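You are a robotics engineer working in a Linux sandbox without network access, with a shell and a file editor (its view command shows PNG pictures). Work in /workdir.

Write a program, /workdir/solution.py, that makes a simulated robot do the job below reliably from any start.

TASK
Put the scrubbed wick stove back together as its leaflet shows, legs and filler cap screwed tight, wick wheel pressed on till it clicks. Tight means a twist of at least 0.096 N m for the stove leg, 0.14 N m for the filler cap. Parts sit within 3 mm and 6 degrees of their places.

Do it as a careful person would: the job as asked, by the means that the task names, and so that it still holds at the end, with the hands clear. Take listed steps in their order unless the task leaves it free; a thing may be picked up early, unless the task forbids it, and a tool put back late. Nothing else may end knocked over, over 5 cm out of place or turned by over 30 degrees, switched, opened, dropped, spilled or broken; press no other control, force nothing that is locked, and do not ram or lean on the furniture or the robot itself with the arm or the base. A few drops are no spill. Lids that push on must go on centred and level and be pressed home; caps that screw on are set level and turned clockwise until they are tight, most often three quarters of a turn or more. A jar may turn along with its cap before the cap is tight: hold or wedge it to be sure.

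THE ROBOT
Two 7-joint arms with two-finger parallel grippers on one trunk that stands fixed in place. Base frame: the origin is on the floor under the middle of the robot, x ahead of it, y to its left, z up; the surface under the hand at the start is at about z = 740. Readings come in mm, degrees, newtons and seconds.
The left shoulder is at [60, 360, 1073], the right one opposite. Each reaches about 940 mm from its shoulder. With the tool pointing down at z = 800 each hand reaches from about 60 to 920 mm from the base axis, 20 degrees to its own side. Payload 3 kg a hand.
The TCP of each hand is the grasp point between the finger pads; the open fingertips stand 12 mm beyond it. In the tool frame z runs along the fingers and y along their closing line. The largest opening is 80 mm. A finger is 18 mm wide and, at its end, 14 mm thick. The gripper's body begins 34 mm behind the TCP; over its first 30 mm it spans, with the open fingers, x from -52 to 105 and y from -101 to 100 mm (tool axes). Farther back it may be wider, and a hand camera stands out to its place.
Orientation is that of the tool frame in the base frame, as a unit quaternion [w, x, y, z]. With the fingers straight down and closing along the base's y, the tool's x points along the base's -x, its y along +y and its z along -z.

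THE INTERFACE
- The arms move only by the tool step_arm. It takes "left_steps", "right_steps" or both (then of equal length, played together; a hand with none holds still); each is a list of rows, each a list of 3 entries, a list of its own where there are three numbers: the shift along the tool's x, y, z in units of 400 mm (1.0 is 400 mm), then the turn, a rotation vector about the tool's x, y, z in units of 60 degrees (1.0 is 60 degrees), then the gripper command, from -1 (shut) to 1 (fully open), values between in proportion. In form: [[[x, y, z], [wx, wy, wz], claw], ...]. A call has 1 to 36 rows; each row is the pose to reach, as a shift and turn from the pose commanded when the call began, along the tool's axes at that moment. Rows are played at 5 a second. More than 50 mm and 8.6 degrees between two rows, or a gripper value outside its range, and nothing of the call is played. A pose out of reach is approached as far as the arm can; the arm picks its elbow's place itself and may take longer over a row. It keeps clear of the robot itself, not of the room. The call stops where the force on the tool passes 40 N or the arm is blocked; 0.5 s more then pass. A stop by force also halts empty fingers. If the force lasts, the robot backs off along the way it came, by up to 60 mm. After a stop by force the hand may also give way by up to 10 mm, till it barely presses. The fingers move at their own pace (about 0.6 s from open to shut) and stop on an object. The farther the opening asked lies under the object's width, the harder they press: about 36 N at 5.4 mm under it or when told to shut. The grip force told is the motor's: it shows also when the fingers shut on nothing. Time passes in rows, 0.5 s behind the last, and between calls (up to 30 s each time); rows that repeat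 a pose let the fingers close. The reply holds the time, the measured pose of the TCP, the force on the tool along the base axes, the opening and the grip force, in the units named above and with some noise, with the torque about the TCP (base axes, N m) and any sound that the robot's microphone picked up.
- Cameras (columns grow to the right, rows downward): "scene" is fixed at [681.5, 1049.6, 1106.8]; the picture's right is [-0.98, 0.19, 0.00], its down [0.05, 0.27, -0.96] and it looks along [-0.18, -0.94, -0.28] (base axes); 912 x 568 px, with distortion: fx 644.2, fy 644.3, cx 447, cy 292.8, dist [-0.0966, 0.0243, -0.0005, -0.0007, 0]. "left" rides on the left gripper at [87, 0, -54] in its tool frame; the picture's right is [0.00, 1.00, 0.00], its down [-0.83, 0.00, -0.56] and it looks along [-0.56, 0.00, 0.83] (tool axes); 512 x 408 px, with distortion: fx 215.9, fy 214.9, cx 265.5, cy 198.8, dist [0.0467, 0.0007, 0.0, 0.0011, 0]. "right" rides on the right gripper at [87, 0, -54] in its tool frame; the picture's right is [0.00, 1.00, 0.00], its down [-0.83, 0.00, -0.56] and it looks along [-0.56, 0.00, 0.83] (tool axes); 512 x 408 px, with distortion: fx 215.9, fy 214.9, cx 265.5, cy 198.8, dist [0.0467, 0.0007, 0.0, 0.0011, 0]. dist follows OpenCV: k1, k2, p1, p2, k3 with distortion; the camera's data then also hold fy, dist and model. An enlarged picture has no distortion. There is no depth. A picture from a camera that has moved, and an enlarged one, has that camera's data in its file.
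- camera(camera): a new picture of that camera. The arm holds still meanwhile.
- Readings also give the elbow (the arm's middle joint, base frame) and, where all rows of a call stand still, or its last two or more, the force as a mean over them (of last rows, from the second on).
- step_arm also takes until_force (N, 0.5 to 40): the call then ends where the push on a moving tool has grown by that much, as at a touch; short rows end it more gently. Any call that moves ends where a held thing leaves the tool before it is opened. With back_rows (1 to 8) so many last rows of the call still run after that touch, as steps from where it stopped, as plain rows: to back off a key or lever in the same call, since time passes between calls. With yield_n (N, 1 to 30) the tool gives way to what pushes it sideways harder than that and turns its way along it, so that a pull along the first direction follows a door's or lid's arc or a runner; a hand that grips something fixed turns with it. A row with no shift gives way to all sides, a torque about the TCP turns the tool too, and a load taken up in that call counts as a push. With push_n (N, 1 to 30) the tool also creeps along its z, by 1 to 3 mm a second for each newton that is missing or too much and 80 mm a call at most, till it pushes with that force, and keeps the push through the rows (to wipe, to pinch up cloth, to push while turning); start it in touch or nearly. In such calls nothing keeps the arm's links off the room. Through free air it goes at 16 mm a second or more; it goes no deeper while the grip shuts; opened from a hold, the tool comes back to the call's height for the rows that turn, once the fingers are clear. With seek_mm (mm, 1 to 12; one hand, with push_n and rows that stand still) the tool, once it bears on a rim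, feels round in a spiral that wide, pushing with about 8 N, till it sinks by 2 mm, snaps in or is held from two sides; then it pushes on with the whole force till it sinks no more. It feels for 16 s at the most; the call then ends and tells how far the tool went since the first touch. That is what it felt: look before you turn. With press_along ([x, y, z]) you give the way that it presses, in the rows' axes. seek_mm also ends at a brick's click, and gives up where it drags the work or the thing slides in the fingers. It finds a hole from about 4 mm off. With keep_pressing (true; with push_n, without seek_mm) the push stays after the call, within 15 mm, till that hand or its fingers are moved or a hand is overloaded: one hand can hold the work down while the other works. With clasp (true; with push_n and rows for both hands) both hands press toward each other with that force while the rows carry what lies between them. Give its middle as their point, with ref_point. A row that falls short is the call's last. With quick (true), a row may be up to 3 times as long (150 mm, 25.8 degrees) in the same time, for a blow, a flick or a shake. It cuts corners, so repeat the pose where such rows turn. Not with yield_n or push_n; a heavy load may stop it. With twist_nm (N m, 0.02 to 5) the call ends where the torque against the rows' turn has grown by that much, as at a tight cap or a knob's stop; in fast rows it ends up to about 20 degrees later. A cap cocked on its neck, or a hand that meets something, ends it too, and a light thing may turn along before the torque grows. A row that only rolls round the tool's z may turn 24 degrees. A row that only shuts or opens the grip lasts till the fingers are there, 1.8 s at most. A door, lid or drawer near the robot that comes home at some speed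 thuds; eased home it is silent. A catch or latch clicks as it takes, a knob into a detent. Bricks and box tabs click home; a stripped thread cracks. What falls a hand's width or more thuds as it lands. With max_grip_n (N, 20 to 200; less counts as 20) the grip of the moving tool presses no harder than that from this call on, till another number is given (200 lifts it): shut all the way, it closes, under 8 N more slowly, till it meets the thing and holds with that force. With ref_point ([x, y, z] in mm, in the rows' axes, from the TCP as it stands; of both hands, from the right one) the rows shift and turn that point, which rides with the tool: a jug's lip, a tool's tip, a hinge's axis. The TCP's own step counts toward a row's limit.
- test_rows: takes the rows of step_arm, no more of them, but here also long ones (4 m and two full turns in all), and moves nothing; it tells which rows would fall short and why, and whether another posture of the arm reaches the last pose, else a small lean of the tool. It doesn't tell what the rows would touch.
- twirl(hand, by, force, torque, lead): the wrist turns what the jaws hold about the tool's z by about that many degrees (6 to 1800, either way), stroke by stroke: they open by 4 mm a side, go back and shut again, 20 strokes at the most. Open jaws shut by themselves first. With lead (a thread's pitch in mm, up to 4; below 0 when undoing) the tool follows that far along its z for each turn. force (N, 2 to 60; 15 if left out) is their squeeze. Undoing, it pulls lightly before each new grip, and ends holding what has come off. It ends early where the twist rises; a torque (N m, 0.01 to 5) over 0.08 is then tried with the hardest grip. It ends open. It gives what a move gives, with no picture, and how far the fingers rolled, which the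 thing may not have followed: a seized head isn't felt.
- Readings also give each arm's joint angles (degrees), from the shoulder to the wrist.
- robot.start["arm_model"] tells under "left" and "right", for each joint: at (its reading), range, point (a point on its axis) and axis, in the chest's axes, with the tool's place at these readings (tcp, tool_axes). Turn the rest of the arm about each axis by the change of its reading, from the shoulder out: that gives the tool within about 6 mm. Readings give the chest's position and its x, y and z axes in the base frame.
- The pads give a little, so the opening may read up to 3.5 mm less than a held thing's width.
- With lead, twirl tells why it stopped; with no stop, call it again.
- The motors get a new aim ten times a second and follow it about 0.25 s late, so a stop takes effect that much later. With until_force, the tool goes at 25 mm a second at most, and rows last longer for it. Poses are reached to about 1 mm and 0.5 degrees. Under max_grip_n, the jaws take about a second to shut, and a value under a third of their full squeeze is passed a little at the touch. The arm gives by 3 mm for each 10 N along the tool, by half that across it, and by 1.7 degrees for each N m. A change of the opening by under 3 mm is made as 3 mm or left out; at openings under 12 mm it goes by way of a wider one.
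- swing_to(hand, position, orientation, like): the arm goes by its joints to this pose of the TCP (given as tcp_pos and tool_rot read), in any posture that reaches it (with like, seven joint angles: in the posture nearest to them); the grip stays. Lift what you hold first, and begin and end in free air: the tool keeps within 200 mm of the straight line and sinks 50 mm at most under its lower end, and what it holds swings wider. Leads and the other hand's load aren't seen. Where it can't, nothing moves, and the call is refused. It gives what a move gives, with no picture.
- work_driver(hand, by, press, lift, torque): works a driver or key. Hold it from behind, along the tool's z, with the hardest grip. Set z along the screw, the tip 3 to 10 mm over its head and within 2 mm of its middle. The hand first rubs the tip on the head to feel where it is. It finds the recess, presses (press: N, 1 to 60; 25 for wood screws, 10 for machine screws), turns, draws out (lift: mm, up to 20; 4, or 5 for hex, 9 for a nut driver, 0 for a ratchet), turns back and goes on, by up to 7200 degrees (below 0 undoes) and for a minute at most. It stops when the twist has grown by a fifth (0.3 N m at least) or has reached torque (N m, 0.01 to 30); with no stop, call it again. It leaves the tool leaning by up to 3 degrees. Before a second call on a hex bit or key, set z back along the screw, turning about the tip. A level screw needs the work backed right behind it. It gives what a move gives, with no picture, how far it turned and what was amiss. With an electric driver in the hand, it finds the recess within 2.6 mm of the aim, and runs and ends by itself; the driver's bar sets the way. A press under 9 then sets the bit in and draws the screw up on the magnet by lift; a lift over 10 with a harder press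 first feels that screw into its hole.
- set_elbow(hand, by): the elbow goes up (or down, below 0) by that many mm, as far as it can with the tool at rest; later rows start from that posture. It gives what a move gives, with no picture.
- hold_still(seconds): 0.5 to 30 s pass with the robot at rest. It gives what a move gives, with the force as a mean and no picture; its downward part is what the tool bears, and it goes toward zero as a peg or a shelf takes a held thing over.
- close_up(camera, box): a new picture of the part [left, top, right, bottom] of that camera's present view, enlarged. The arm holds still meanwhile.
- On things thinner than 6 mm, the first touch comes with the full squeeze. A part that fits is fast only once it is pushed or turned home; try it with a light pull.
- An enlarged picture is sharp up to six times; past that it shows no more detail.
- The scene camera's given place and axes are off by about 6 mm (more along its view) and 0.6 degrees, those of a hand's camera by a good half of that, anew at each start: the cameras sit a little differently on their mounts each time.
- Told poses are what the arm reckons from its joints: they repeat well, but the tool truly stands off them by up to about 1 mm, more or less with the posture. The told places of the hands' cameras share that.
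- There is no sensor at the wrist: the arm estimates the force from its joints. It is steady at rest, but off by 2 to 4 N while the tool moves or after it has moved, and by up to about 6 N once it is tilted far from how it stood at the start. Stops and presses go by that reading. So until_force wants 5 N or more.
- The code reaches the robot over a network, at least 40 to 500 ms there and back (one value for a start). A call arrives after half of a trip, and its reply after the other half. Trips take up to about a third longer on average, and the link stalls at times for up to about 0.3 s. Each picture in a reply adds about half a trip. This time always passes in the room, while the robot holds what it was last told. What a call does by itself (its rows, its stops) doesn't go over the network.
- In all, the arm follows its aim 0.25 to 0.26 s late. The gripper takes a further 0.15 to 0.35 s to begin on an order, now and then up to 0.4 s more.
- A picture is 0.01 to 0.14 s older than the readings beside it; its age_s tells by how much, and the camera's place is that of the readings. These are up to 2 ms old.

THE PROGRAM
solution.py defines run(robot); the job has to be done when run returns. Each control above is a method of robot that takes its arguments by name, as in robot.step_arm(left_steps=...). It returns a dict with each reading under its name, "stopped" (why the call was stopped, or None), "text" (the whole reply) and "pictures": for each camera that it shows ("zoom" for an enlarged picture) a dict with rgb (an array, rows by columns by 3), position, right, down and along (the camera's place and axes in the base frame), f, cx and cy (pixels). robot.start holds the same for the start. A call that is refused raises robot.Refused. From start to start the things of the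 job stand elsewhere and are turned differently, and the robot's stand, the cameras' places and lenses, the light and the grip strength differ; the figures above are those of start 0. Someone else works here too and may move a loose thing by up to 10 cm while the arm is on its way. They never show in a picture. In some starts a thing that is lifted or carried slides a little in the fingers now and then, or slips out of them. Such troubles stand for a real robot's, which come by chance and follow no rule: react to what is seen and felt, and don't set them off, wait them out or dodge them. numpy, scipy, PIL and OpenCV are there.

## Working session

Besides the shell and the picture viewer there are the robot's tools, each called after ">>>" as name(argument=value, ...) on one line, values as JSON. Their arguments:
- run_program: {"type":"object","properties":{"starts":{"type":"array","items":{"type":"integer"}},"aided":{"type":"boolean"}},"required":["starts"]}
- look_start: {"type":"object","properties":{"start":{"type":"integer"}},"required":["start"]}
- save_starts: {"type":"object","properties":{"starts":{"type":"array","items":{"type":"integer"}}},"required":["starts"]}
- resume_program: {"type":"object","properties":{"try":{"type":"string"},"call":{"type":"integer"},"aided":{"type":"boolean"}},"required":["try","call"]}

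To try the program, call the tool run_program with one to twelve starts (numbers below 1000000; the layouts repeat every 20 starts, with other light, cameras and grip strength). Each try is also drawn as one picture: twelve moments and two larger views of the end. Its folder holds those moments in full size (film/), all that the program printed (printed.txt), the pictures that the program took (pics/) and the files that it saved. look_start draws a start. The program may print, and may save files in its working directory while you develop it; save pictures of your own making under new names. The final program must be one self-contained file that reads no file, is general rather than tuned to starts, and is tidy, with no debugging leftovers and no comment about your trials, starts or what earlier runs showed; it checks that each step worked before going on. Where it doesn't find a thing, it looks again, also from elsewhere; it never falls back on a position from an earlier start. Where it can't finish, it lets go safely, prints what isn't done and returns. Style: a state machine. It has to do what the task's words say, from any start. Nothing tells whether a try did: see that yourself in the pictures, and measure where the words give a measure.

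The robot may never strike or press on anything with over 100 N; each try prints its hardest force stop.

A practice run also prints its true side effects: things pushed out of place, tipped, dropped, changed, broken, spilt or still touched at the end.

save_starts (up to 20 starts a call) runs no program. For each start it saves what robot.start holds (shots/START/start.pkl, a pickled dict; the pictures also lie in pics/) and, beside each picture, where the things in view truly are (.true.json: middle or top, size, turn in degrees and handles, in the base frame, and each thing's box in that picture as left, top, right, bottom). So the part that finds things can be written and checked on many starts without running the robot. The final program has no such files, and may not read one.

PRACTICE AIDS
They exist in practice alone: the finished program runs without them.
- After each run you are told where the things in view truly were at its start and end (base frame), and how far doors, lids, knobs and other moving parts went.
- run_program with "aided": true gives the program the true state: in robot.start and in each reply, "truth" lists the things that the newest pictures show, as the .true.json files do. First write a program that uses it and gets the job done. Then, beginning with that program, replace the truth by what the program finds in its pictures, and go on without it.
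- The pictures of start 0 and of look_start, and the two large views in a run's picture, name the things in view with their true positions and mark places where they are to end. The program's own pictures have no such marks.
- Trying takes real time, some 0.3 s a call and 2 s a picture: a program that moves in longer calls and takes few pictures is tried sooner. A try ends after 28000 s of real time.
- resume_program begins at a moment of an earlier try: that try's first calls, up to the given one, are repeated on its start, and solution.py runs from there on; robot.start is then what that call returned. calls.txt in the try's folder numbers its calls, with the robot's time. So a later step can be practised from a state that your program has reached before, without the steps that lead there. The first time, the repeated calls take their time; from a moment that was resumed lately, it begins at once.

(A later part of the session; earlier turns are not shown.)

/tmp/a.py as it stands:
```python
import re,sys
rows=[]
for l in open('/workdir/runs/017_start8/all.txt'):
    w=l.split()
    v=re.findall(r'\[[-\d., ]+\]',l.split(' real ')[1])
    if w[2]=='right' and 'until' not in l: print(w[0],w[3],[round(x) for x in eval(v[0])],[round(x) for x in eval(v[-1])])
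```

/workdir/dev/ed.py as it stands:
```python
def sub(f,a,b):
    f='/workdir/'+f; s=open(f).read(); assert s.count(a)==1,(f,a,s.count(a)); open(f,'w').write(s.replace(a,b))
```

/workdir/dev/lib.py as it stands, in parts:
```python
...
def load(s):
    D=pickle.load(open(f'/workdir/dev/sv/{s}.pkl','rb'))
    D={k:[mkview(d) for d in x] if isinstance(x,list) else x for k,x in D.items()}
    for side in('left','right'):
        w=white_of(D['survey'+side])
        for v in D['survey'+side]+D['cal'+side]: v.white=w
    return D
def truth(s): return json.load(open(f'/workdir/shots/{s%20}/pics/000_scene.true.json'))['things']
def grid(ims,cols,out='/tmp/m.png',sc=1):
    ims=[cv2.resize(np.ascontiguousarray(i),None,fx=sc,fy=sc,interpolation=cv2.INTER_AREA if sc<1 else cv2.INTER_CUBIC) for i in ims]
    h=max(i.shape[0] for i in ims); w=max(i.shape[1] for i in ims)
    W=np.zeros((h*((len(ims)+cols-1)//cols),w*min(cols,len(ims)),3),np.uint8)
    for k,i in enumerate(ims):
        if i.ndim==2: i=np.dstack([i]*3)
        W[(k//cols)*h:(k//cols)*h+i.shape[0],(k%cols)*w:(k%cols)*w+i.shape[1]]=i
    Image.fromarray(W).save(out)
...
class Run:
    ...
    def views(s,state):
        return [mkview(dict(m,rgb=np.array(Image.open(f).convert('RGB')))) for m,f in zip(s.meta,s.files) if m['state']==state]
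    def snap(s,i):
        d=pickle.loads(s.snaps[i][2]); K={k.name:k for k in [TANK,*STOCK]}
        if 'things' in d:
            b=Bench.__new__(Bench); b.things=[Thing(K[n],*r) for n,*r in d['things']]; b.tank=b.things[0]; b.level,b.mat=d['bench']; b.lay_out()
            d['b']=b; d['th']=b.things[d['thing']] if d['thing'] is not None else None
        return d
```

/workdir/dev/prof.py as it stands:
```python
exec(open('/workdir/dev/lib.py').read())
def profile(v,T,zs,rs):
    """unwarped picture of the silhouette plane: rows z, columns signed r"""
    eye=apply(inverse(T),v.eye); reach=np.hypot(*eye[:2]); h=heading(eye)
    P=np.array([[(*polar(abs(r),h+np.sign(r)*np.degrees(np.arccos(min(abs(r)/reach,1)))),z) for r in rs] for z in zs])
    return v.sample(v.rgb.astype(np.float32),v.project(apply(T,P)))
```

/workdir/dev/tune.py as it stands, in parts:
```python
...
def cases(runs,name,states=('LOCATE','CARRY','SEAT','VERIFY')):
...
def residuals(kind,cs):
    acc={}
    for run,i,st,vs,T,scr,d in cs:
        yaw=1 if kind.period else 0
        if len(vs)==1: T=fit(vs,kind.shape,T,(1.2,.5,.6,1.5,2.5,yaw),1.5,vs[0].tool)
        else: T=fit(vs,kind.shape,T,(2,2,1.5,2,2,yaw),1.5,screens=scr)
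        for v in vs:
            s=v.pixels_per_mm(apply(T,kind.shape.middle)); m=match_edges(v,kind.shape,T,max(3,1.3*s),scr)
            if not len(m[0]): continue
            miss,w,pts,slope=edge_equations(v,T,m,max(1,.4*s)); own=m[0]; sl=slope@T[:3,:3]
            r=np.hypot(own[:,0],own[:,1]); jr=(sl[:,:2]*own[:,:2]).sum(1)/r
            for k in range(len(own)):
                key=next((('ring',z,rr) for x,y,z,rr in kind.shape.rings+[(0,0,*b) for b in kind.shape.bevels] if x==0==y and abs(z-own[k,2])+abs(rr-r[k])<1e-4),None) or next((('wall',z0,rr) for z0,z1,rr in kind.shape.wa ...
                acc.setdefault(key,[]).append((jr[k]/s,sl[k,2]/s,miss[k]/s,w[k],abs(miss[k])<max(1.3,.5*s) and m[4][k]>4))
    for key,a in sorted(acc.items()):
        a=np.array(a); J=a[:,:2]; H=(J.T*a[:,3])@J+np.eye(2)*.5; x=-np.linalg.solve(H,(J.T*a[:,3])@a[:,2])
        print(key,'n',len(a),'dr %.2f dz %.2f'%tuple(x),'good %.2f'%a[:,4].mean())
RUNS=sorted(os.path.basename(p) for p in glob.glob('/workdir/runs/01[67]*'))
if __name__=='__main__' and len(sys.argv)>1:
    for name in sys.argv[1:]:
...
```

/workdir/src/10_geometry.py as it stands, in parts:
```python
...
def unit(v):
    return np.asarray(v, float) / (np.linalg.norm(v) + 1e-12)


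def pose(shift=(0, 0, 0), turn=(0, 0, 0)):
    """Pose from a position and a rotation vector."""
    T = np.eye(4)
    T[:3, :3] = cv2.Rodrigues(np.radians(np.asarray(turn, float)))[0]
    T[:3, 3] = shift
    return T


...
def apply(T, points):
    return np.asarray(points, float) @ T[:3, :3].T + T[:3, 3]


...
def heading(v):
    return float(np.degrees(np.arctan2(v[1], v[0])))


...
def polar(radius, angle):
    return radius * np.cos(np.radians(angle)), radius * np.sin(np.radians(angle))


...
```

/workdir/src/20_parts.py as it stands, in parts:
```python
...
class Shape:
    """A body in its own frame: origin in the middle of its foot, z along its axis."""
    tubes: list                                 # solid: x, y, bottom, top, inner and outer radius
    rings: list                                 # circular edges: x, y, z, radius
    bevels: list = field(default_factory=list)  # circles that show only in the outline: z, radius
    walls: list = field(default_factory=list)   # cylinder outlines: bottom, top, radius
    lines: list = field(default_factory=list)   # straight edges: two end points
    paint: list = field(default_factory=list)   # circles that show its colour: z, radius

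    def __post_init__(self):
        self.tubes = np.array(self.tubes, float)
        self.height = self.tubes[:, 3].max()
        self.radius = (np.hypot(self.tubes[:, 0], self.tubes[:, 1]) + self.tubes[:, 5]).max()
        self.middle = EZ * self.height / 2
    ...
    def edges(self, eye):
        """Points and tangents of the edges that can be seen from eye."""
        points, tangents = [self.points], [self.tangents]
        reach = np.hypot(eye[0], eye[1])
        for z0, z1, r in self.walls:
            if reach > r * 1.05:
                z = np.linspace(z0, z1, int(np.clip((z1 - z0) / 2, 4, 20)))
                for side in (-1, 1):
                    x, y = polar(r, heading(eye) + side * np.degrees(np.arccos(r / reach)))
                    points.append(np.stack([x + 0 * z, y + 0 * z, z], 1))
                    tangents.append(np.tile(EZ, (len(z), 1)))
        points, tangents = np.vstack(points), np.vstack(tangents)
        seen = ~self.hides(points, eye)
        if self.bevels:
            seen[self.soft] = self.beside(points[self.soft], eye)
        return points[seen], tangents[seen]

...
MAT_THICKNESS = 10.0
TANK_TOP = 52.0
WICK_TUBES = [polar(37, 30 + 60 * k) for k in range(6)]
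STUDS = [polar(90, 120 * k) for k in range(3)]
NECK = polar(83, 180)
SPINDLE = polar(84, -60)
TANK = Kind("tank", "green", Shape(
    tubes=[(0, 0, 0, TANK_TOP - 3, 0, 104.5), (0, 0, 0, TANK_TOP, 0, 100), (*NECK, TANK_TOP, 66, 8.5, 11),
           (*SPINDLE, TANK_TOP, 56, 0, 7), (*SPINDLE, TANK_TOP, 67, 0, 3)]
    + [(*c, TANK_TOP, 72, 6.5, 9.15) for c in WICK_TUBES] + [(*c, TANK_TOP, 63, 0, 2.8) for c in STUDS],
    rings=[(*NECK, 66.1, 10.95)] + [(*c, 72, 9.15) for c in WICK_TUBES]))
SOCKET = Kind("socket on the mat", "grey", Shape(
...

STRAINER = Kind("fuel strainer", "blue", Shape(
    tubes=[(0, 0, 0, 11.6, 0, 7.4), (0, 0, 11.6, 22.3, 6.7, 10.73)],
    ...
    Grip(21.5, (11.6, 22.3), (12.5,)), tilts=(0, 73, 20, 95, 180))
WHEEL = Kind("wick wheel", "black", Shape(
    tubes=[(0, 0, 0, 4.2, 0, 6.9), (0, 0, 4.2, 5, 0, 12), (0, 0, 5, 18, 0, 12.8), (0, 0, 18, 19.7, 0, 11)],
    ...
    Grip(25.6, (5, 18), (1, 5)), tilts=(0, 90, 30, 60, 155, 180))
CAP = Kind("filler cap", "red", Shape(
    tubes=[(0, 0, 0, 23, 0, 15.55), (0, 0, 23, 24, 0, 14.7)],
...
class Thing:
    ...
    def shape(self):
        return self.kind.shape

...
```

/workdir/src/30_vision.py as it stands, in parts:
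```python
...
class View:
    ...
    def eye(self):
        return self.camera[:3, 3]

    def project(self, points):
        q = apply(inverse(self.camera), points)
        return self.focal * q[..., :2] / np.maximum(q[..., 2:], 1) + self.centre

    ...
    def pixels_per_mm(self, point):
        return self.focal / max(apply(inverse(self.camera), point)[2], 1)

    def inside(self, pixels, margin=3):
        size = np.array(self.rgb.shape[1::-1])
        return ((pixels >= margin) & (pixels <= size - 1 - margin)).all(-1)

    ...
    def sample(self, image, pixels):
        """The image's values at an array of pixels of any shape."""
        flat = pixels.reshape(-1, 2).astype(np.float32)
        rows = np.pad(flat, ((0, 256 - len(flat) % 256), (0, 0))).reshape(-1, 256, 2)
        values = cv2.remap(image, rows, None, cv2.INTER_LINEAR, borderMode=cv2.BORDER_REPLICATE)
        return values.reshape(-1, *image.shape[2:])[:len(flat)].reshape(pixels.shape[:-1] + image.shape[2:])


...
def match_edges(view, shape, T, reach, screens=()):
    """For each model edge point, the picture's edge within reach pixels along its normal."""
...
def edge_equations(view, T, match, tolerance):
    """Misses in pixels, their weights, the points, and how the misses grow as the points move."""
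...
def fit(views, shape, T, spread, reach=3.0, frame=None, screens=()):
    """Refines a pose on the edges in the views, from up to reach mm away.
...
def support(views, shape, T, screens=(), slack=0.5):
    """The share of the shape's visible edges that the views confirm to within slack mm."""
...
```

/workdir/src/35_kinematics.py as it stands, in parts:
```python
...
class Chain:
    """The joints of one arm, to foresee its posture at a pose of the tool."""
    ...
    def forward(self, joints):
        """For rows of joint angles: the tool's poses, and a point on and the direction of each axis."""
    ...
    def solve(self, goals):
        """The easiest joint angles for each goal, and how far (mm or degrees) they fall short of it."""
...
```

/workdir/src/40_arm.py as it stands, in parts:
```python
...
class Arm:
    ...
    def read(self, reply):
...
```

View /workdir/runs/017_start8/film.png

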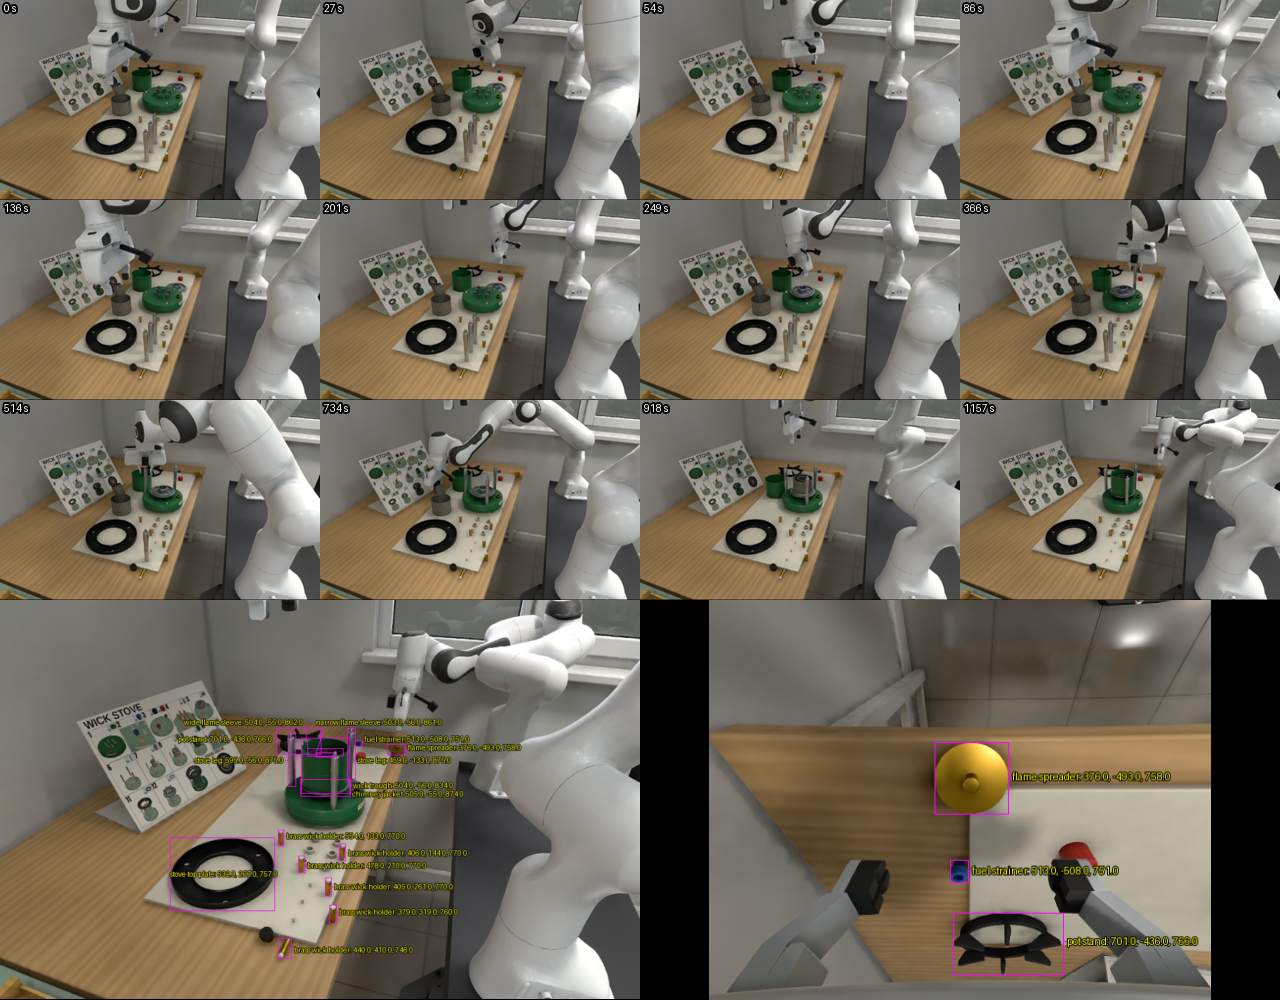

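```bash
cd /workdir; python /tmp/a.py | awk 'NR>8' | paste - - | head -60
```

```text
43 7 [525, -294, 1083] [-2, -9, 10, 126, 2, 72, 6]	45 7 [507, -465, 1084] [-11, -11, -2, 128, -2, 71, -12]
47 4 [536, -535, 1084] [-14, -3, -6, 119, -3, 72, -18]	49 6 [646, -435, 1084] [-7, 12, 0, 100, -1, 76, -7]
51 7 [646, -245, 1082] [4, 13, 7, 98, 0, 76, 12]	53 7 [646, -64, 1084] [16, 24, 13, 82, -2, 81, 28]
55 15 [450, -477, 1279] [-4, -26, -9, 114, -4, 91, -13]	85 14 [471, -54, 1085] [12, -3, 23, 119, 6, 71, 32]
87 7 [490, -225, 1084] [4, -13, 12, 129, 5, 72, 14]	89 7 [471, -395, 1084] [-4, -19, 0, 136, -1, 72, -4]
91 6 [501, -515, 1083] [-10, -10, -8, 127, -4, 71, -16]	93 7 [611, -364, 1085] [-1, 5, 1, 109, 0, 74, -1]
95 7 [612, -175, 1083] [9, 10, 9, 102, 1, 75, 18]	97 7 [612, 5, 1084] [21, 25, 14, 81, -2, 81, 35]
99 11 [446, -257, 938] [8, -7, 6, 147, 5, 52, 11]	101 23 [498, -273, 940] [14, -7, -1, 151, -19, 30, -111]
104 15 [475, -255, 937] [10, -8, 4, 150, 0, 38, -36]	110 4 [475, -255, 769] [12, 21, 1, 149, -4, 10, -33]
112 13 [506, -57, 939] [20, 9, 14, 128, -4, 43, -14]	120 4 [505, -56, 841] [22, 21, 12, 129, -9, 31, -10]
122 6 [508, -55, 938] [22, 15, 13, 118, -5, 59, -2]	124 23 [503, -55, 939] [10, 7, 25, 135, -19, 30, -130]
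126 28 [448, -475, 1280] [-30, -26, 10, 114, 4, 92, -20]	221 18 [776, -63, 933] [6, 48, 25, 73, -27, 56, 36]
227 4 [778, -65, 818] [8, 58, 22, 72, -29, 46, 37]	229 21 [505, -55, 1050] [-33, -14, 61, 134, 53, 45, -87]
237 4 [505, -56, 900] [-24, 19, 57, 140, 35, 13, -83]	239 9 [506, -61, 984] [-16, 14, 55, 119, -22, 63, -30]
241 14 [542, -68, 990] [-36, 26, 71, 117, -24, 59, -113]	244 25 [450, -477, 1279] [-137, 38, 140, 113, -23, 97, 7]
273 15 [662, -202, 937] [-132, -35, 139, 97, 26, 70, -2]	275 23 [686, -208, 940] [-128, -28, 141, 111, 10, 41, -130]
278 24 [683, -144, 937] [-114, -43, 124, 99, 40, 61, 4]	284 4 [683, -143, 845] [-118, -50, 130, 99, 46, 54, 0]
286 16 [683, -142, 986] [-113, -40, 120, 96, 37, 66, 5]	287 5 [639, -191, 1015] [-101, -32, 109, 109, 34, 64, 14]
295 4 [637, -190, 861] [-100, -47, 125, 126, 58, 12, 5]	297 10 [607, -242, 940] [-110, -35, 114, 113, 40, 70, 4]
299 23 [628, -255, 939] [-116, -22, 128, 123, 8, 40, -112]	301 4 [628, -255, 939] [-116, -22, 128, 123, 8, 40, -112]
303 20 [550, -85, 1084] [-89, -14, 112, 107, 17, 75, 17]	305 7 [570, -255, 1083] [-88, 4, 100, 116, -2, 72, 13]
307 7 [552, -425, 1085] [-107, 20, 106, 120, -20, 76, 8]	309 5 [581, -535, 1083] [-92, 21, 82, 109, -22, 77, -2]
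311 7 [691, -394, 1084] [-52, 36, 66, 87, -31, 86, 16]	313 7 [691, -206, 1084] [-32, 38, 63, 82, -30, 87, 31]
315 7 [691, -25, 1084] [-3, 50, 57, 58, -35, 95, 42]	317 16 [450, -476, 1279] [-117, 51, 134, 111, -36, 106, 19]
347 12 [486, -154, 1084] [-87, 21, 117, 125, -15, 72, 39]	349 7 [506, -326, 1084] [-103, 34, 117, 128, -28, 78, 28]
351 7 [486, -494, 1083] [-117, 42, 114, 127, -37, 84, 14]	353 4 [517, -535, 1084] [-111, 39, 105, 120, -38, 84, 9]
355 6 [626, -465, 1084] [-78, 36, 84, 102, -35, 85, 14]	357 7 [627, -275, 1083] [-60, 34, 83, 103, -31, 82, 30]
359 7 [626, -95, 1084] [-31, 39, 73, 90, -32, 85, 45]	361 5 [665, -118, 977] [-25, 49, 64, 87, -37, 82, 43]
364 23 [688, -124, 941] [-33, 57, 73, 98, -70, 73, -81]	368 17 [712, -162, 937] [-32, 55, 66, 91, -53, 70, 7]
374 4 [712, -162, 846] [-29, 61, 60, 92, -58, 63, 9]	376 15 [541, -101, 1070] [-55, 38, 96, 116, -40, 73, 17]
384 4 [541, -100, 923] [-44, 43, 77, 124, -51, 58, 23]	386 4 [483, -74, 974] [-55, 38, 92, 133, -49, 54, 28]
388 14 [503, -52, 979] [-39, 46, 88, 121, -60, 76, -44]	390 15 [448, -552, 984] [-117, 75, 104, 137, -65, 91, -119]
393 14 [362, -520, 937] [-132, 64, 108, 157, -70, 83, -33]	396 11 [371, -493, 936] [-139, 64, 107, 161, -66, 68, 22]
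400 4 [370, -494, 794] [-126, 72, 75, 158, -98, 66, 32]	402 16 [370, -495, 854] [-132, 75, 88, 161, -89, 73, 29]
403 4 [370, -495, 853] [-132, 75, 88, 161, -89, 73, 29]	405 16 [370, -495, 855] [-132, 75, 88, 161, -88, 73, 29]
406 12 [370, -495, 855] [-132, 75, 88, 161, -88, 73, 29]	
```

```bash
cd /workdir; cat > /tmp/b.py <<'E'
exec(open('/workdir/dev/lib.py').read())
st=pickle.load(open('shots/8/start.pkl','rb')); c=Chain(st,'right')
J=np.array([[-126,72,75,158,-98,66,32],[-139,64,107,161,-66,68,22],[-33,-14,61,134,53,45,-87],[-100,-47,125,126,58,12,5],[-117,75,104,137,-65,91,-119.]])
T,P,A=c.forward(J); print(P[:,[2,3,4,6]].round())
grid([np.array(Image.open(f'shots/{s}/pics/000_scene.png').convert('RGB')) for s in (8,0,1,3)],2,sc=0.9)
E
python /tmp/b.py
```

```text
[[[-116. -603. 1171.]
  [ -56. -655. 1151.]
  [ 288. -544.  996.]
  [ 366. -498.  892.]]

 [[-154. -546. 1212.]
  [ -94. -599. 1233.]
  [ 281. -530. 1139.]
  [ 367. -496. 1037.]]

 [[  -4. -318. 1380.]
  [  68. -279. 1389.]
  [ 400. -147. 1227.]
  [ 498. -106. 1137.]]

 [[ 100. -132. 1289.]
  [ 172. -112. 1254.]
  [ 466. -139.  995.]
  [ 590. -178.  947.]]

 [[ -78. -632. 1155.]
  [  -5. -664. 1174.]
  [ 382. -594. 1192.]
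  [ 455. -556. 1081.]]]
```

View /tmp/m.png

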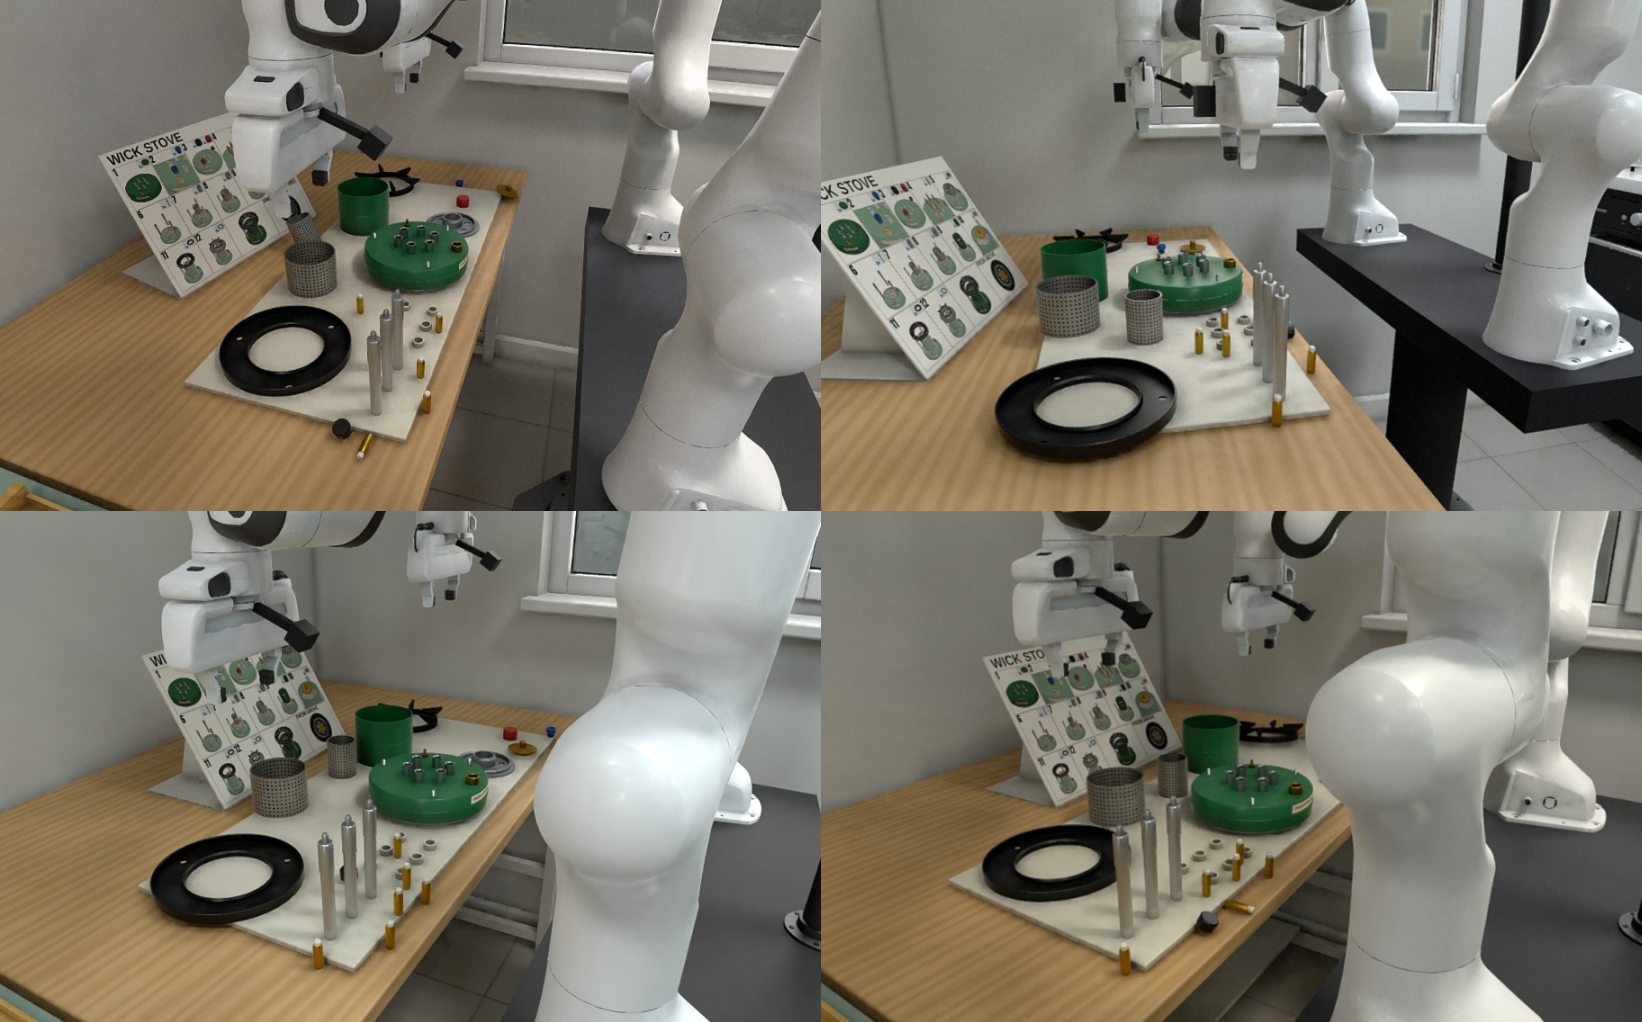

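```bash
cd /workdir; cat > /tmp/b.py <<'E'
exec(open('/workdir/dev/lib.py').read())
def tri(obs):
    H=np.zeros((3,3)); g=np.zeros(3); L=[]
    for s,(u,v) in obs.items():
        c=json.load(open(f'shots/{s}/pics/000_scene.json')); t=[x for x in truth(s) if 'leg' in x['name']][0]
        tank=np.array(t['centre'])+(60,-305,0); tank[2]=0
        K=np.array([[c['f'],0,c['cx']],[0,c['fy'],c['cy']],[0,0,1]]); x,y=cv2.undistortPoints(np.array([[[u/.9,v/.9]]]),K,np.array(c['dist']))[0,0]
        d=unit(np.array(c['right'])*x+np.array(c['down'])*y+c['along']); o=np.array(c['position'])-tank; M=np.eye(3)-np.outer(d,d); H+=M; g+=M@o; L.append((M,o))
    p=np.linalg.solve(H,g); print(p,[np.linalg.norm(M@(p-o)).round() for M,o in L])
tri({8:(465,68),0:(316,127),1:(521,90),3:(541,105)})
tri({8:(527,171),0:(384,226),1:(582,203)})
E
python /tmp/b.py
```

```text
[  43.36 -606.48 1032.56] [np.float64(7.0), np.float64(6.0), np.float64(17.0), np.float64(18.0)]
[-148.72 -660.    742.08] [np.float64(16.0), np.float64(6.0), np.float64(13.0)]
```

```bash
cd /workdir; cat > /tmp/a.py <<'E'
exec(open('/workdir/dev/prof.py').read())
R=Run('017_start3'); d=R.snap(1); vs=R.views(0); print(len(vs)); T=d['simple']['tank']
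for k,v in enumerate(vs): v.mount=d['arms'][0 if k<7 else 1][0]
ims=[vs[k].rgb for k in (1,3,5)]
R2=Run('016_start0'); ims+=[v.rgb for st in (14,15,29) for v in R2.views(st)]
grid(ims,3,sc=1.1)
E
python /tmp/a.py
```

```text
13
```

View /tmp/m.png

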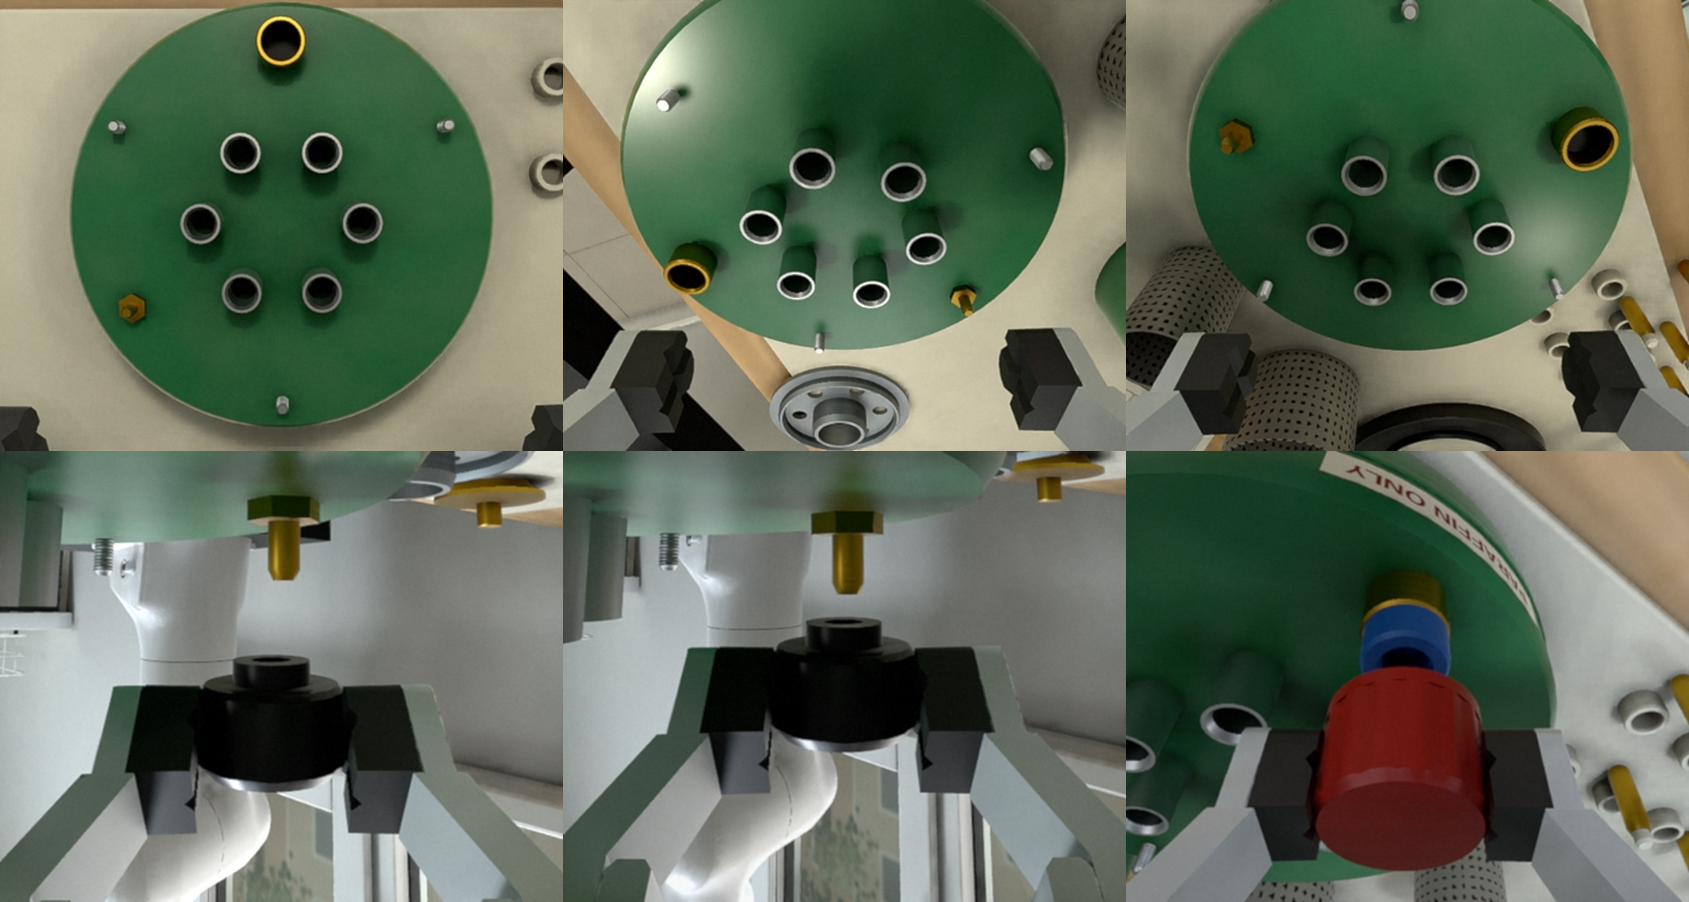

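```bash
cd /workdir; cat > /tmp/a.py <<'E'
exec(open('/workdir/dev/prof.py').read())
zs=np.arange(60,-4,-0.1); rs=np.arange(90,112,0.1); acc=[]
for run in ('017_start3','017_start0','017_start5','017_start8'):
    R=Run(run); d=R.snap(1); vs=R.views(0)+R.views(1); T=d['simple']['tank']
    for v,m in zip(vs,[m for m in R.meta if m['state'] in(0,1)]): v.mount=d['arms'][m['side']=='right'][0]
    hull=[]
    for a in range(0,360,10):
        P=apply(T,np.stack([*polar(rs[None,:]+0*zs[:,None],a),zs[:,None]+0*rs[None,:]],-1)); g=np.ones(P.shape[:2])
        for v in vs:
            px=v.project(P); c=v.sample(v.rgb.astype(np.float32),px); bright=np.clip((c[...,0]/c[...,1]-0.55)/.3,0,1)*(c[...,0]>60)
            if v.pixels_per_mm(T[:3,3])>.7: g=np.minimum(g,1-bright*v.inside(px))
        hull.append(g)
    acc.append((np.percentile(hull,50,axis=0)*255).astype(np.uint8))
ims=[np.dstack([a]*3) for a in acc]
for im in ims:
    for z in range(0,60,10): im[int((60-z)/.1),::4]=(255,0,0)
    for r in (95,100,105,110): im[::4,int((r-90)/.1)]=(255,0,0)
R2=Run('016_start0'); v=R2.views(15)[0]; T=R2.snap(15)['b'].tank.pose
z2=np.arange(72,48,-0.04); r2=np.arange(-9,9,0.04)
im=profile(v,T@pose((*SPINDLE,0)),z2,r2).astype(np.uint8)
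for z in (52,56,60,64,68): im[int((72-z)/.04),::4]=(255,0,0)
for r in (-3,0,3): im[::4,int((r+9)/.04)]=(255,0,0)
ims.append(im)
W=np.zeros((640,sum(i.shape[1] for i in ims),3),np.uint8); x=0
for i in ims: W[:i.shape[0],x:x+i.shape[1]]=i; x+=i.shape[1]
Image.fromarray(W).save('/tmp/m.png')
E
python /tmp/a.py
```

```text
/tmp/a.py:10: RuntimeWarning: invalid value encountered in divide
  px=v.project(P); c=v.sample(v.rgb.astype(np.float32),px); bright=np.clip((c[...,0]/c[...,1]-0.55)/.3,0,1)*(c[...,0]>60)
/tmp/a.py:10: RuntimeWarning: divide by zero encountered in divide
  px=v.project(P); c=v.sample(v.rgb.astype(np.float32),px); bright=np.clip((c[...,0]/c[...,1]-0.55)/.3,0,1)*(c[...,0]>60)
/tmp/a.py:13: RuntimeWarning: invalid value encountered in cast
  acc.append((np.percentile(hull,50,axis=0)*255).astype(np.uint8))
```

View /tmp/m.png

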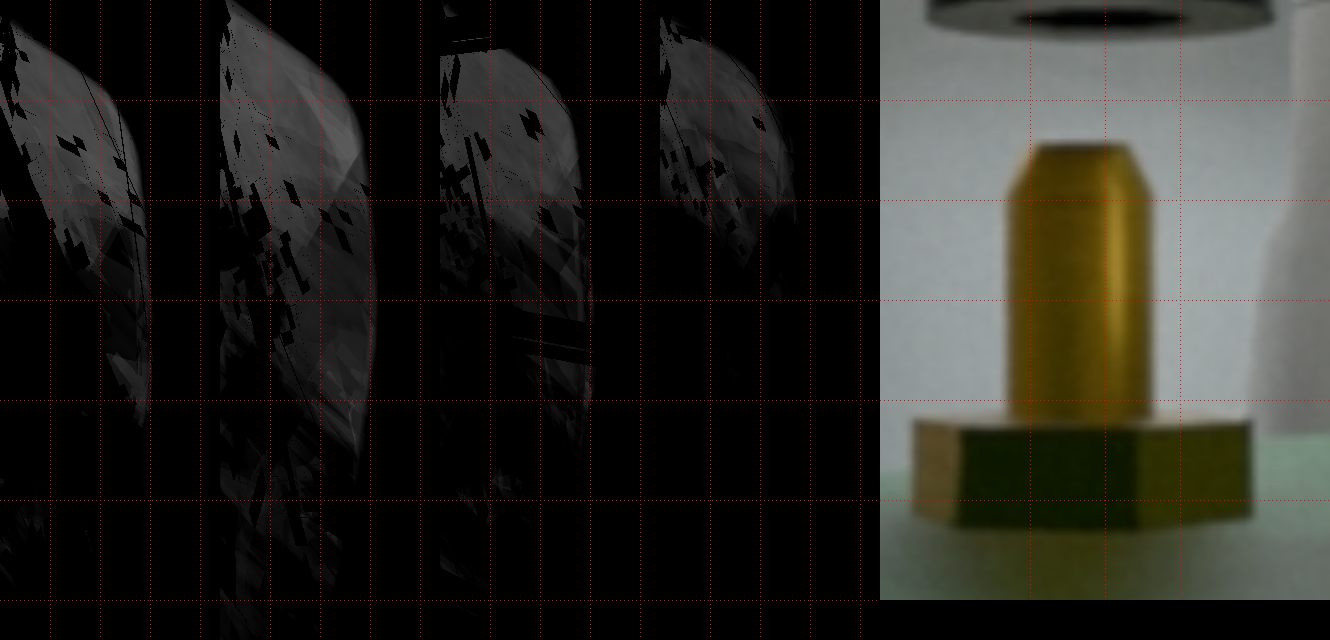

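```bash
cd /workdir; python - <<'E'
exec(open('/workdir/dev/ed.py').read())
sub('src/20_parts.py','''        reach = np.hypot(eye[0], eye[1])
        for z0, z1, r in self.walls:
            if reach > r * 1.05:
                z = np.linspace(z0, z1, int(np.clip((z1 - z0) / 2, 4, 20)))
                for side in (-1, 1):
                    x, y = polar(r, heading(eye) + side * np.degrees(np.arccos(r / reach)))
                    points''','''        for z0, z1, r, *centre in self.walls:
            centre = np.array(centre or (0, 0))
            reach = np.linalg.norm(eye[:2] - centre)
            if reach > r * 1.05:
                z = np.linspace(z0, z1, int(np.clip((z1 - z0) / 2, 6, 20)))
                for side in (-1, 1):
                    x, y = centre + polar(r, heading(eye[:2] - centre) + side * np.degrees(np.arccos(r / reach)))
                    points''')
sub('src/20_parts.py','# cylinder outlines: bottom, top, radius','# cylinder outlines: bottom, top, radius (and x, y)')
sub('src/20_parts.py','''    tubes=[(0, 0, 0, TANK_TOP - 3, 0, 104.5), (0, 0, 0, TANK_TOP, 0, 100), (*NECK, TANK_TOP, 66, 8.5, 11),
           (*SPINDLE, TANK_TOP, 56, 0, 7), (*SPINDLE, TANK_TOP, 67, 0, 3)]
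    + [(*c, TANK_TOP, 72, 6.5, 9.15) for c in WICK_TUBES] + [(*c, TANK_TOP, 63, 0, 2.8) for c in STUDS],
    rings=[(*NECK, 66.1, 10.95)] + [(*c, 72, 9.15) for c in WICK_TUBES]))''','''    tubes=[(0, 0, 0, z, 0, r) for z, r in TANK_SHOULDER] + [(0, 0, 27, 29, 0, 105), (*NECK, TANK_TOP, 66, 8.5, 11)]
    + [(*SPINDLE, TANK_TOP, 56, 0, 6.5), (*SPINDLE, TANK_TOP, 66, 0, 2.95)]
    + [(*c, TANK_TOP, 72, 6.5, 9.15) for c in WICK_TUBES] + [(*c, TANK_TOP, 63, 0, 2.8) for c in STUDS],
    rings=[(*NECK, 66.1, 10.95), (*SPINDLE, 67, 1.8)] + [(*c, 72, 9.15) for c in WICK_TUBES]
    + [(*c, 63, 2.4) for c in STUDS], bevels=TANK_SHOULDER + [(28, 105)],
    walls=[(57, 64.5, 2.95, *SPINDLE)] + [(54, 62, 2.8, *c) for c in STUDS]))''')
sub('src/20_parts.py','TANK_TOP = 52.0\n','TANK_TOP = 52.0\nTANK_SHOULDER = [(TANK_TOP, 99), (49, 102), (44, 103.7)]\n')
E
cat > /tmp/a.py <<'E'
exec(open('/workdir/dev/tune.py').read().split("if __name__")[0])
acc={}; sh=TANK.shape
for run in RUNS:
    R=Run(run); d=R.snap(1); T0=d['simple']['tank']; V=[(v,[]) for v in R.views(0)]
    for (v,_),m in zip(V,R.meta): v.mount=d['arms'][m['side']=='right'][0]
    for name in ('fuel strainer','wick wheel','filler cap'):
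        for _,i,st,vs,T,scr,dd in cases([run],name,('CARRY','SEAT','VERIFY')): V+=[(v,[Thing(dd['th'].kind,T if st=='VERIFY' else v.tool@T)]+[t for t in dd['b'].things[1:] if t.seated]) for v in vs]
    for v,scr in V:
        T=fit([v],sh,T0,(2,2,1.5,0,0,.5),3,screens=scr)
        if support([v],sh,T,scr)<.45: continue
        s=v.pixels_per_mm(apply(T,sh.middle)); m=match_edges(v,sh,T,max(3,1.5*s),scr)
        miss,w,pts,slope=edge_equations(v,T,m,max(1,.5*s)); own=m[0]; sl=slope@T[:3,:3]
        for k in range(len(own)):
            C={'axis':(0,0),'neck':NECK,'spindle':SPINDLE,**{f'stud{j}':c for j,c in enumerate(STUDS)},**{f'tube{j}':c for j,c in enumerate(WICK_TUBES)}}
            n=min(C,key=lambda n:np.linalg.norm(own[k,:2]-C[n])) if np.hypot(*own[k,:2])<98 else 'axis'
            e=own[k,:2]-C[n]; r=np.linalg.norm(e); key=(n.rstrip('012345'),round(r,2),round(own[k,2],1) if n=='axis' else 0); u=unit(C[n]) if n!='axis' else np.zeros(2)
            acc.setdefault(key,[]).append((sl[k,:2]@e/r/s,sl[k,2]/s,sl[k,:2]@u/s,miss[k]/s,w[k],abs(miss[k])<max(1.3,.5*s) and m[4][k]>4))
for key,a in sorted(acc.items()):
    a=np.array(a); J=a[:,:3]; H=(J.T*a[:,4])@J+np.eye(3)*.5; x=-np.linalg.solve(H,(J.T*a[:,4])@a[:,3])
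    print(key,'n',len(a),'dr %.2f dz %.2f dR %.2f'%tuple(x),'good %.2f'%a[:,5].mean())
E
python /tmp/a.py
```

```text
('axis', np.float64(99.0), np.float64(52.0)) n 1747 dr 0.67 dz 0.92 dR -0.00 good 0.03
('axis', np.float64(102.0), np.float64(49.0)) n 4850 dr -0.04 dz 1.49 dR -0.00 good 0.21
('axis', np.float64(103.7), np.float64(44.0)) n 3522 dr -0.00 dz 1.30 dR -0.00 good 0.43
('axis', np.float64(105.0), np.float64(28.0)) n 859 dr 0.13 dz 1.46 dR -0.00 good 0.63
('neck', np.float64(10.95), 0) n 3188 dr -0.01 dz -0.08 dR -0.06 good 0.88
('spindle', np.float64(1.8), 0) n 1728 dr 0.16 dz -0.03 dR 0.01 good 0.84
('spindle', np.float64(2.95), 0) n 864 dr 0.01 dz -0.00 dR 0.06 good 0.89
('stud', np.float64(2.4), 0) n 5128 dr -0.20 dz -0.16 dR -0.02 good 0.78
('stud', np.float64(2.8), 0) n 2565 dr 0.00 dz 0.00 dR 0.03 good 0.75
('tube', np.float64(9.15), 0) n 17363 dr -0.02 dz 0.00 dR -0.05 good 0.98
```

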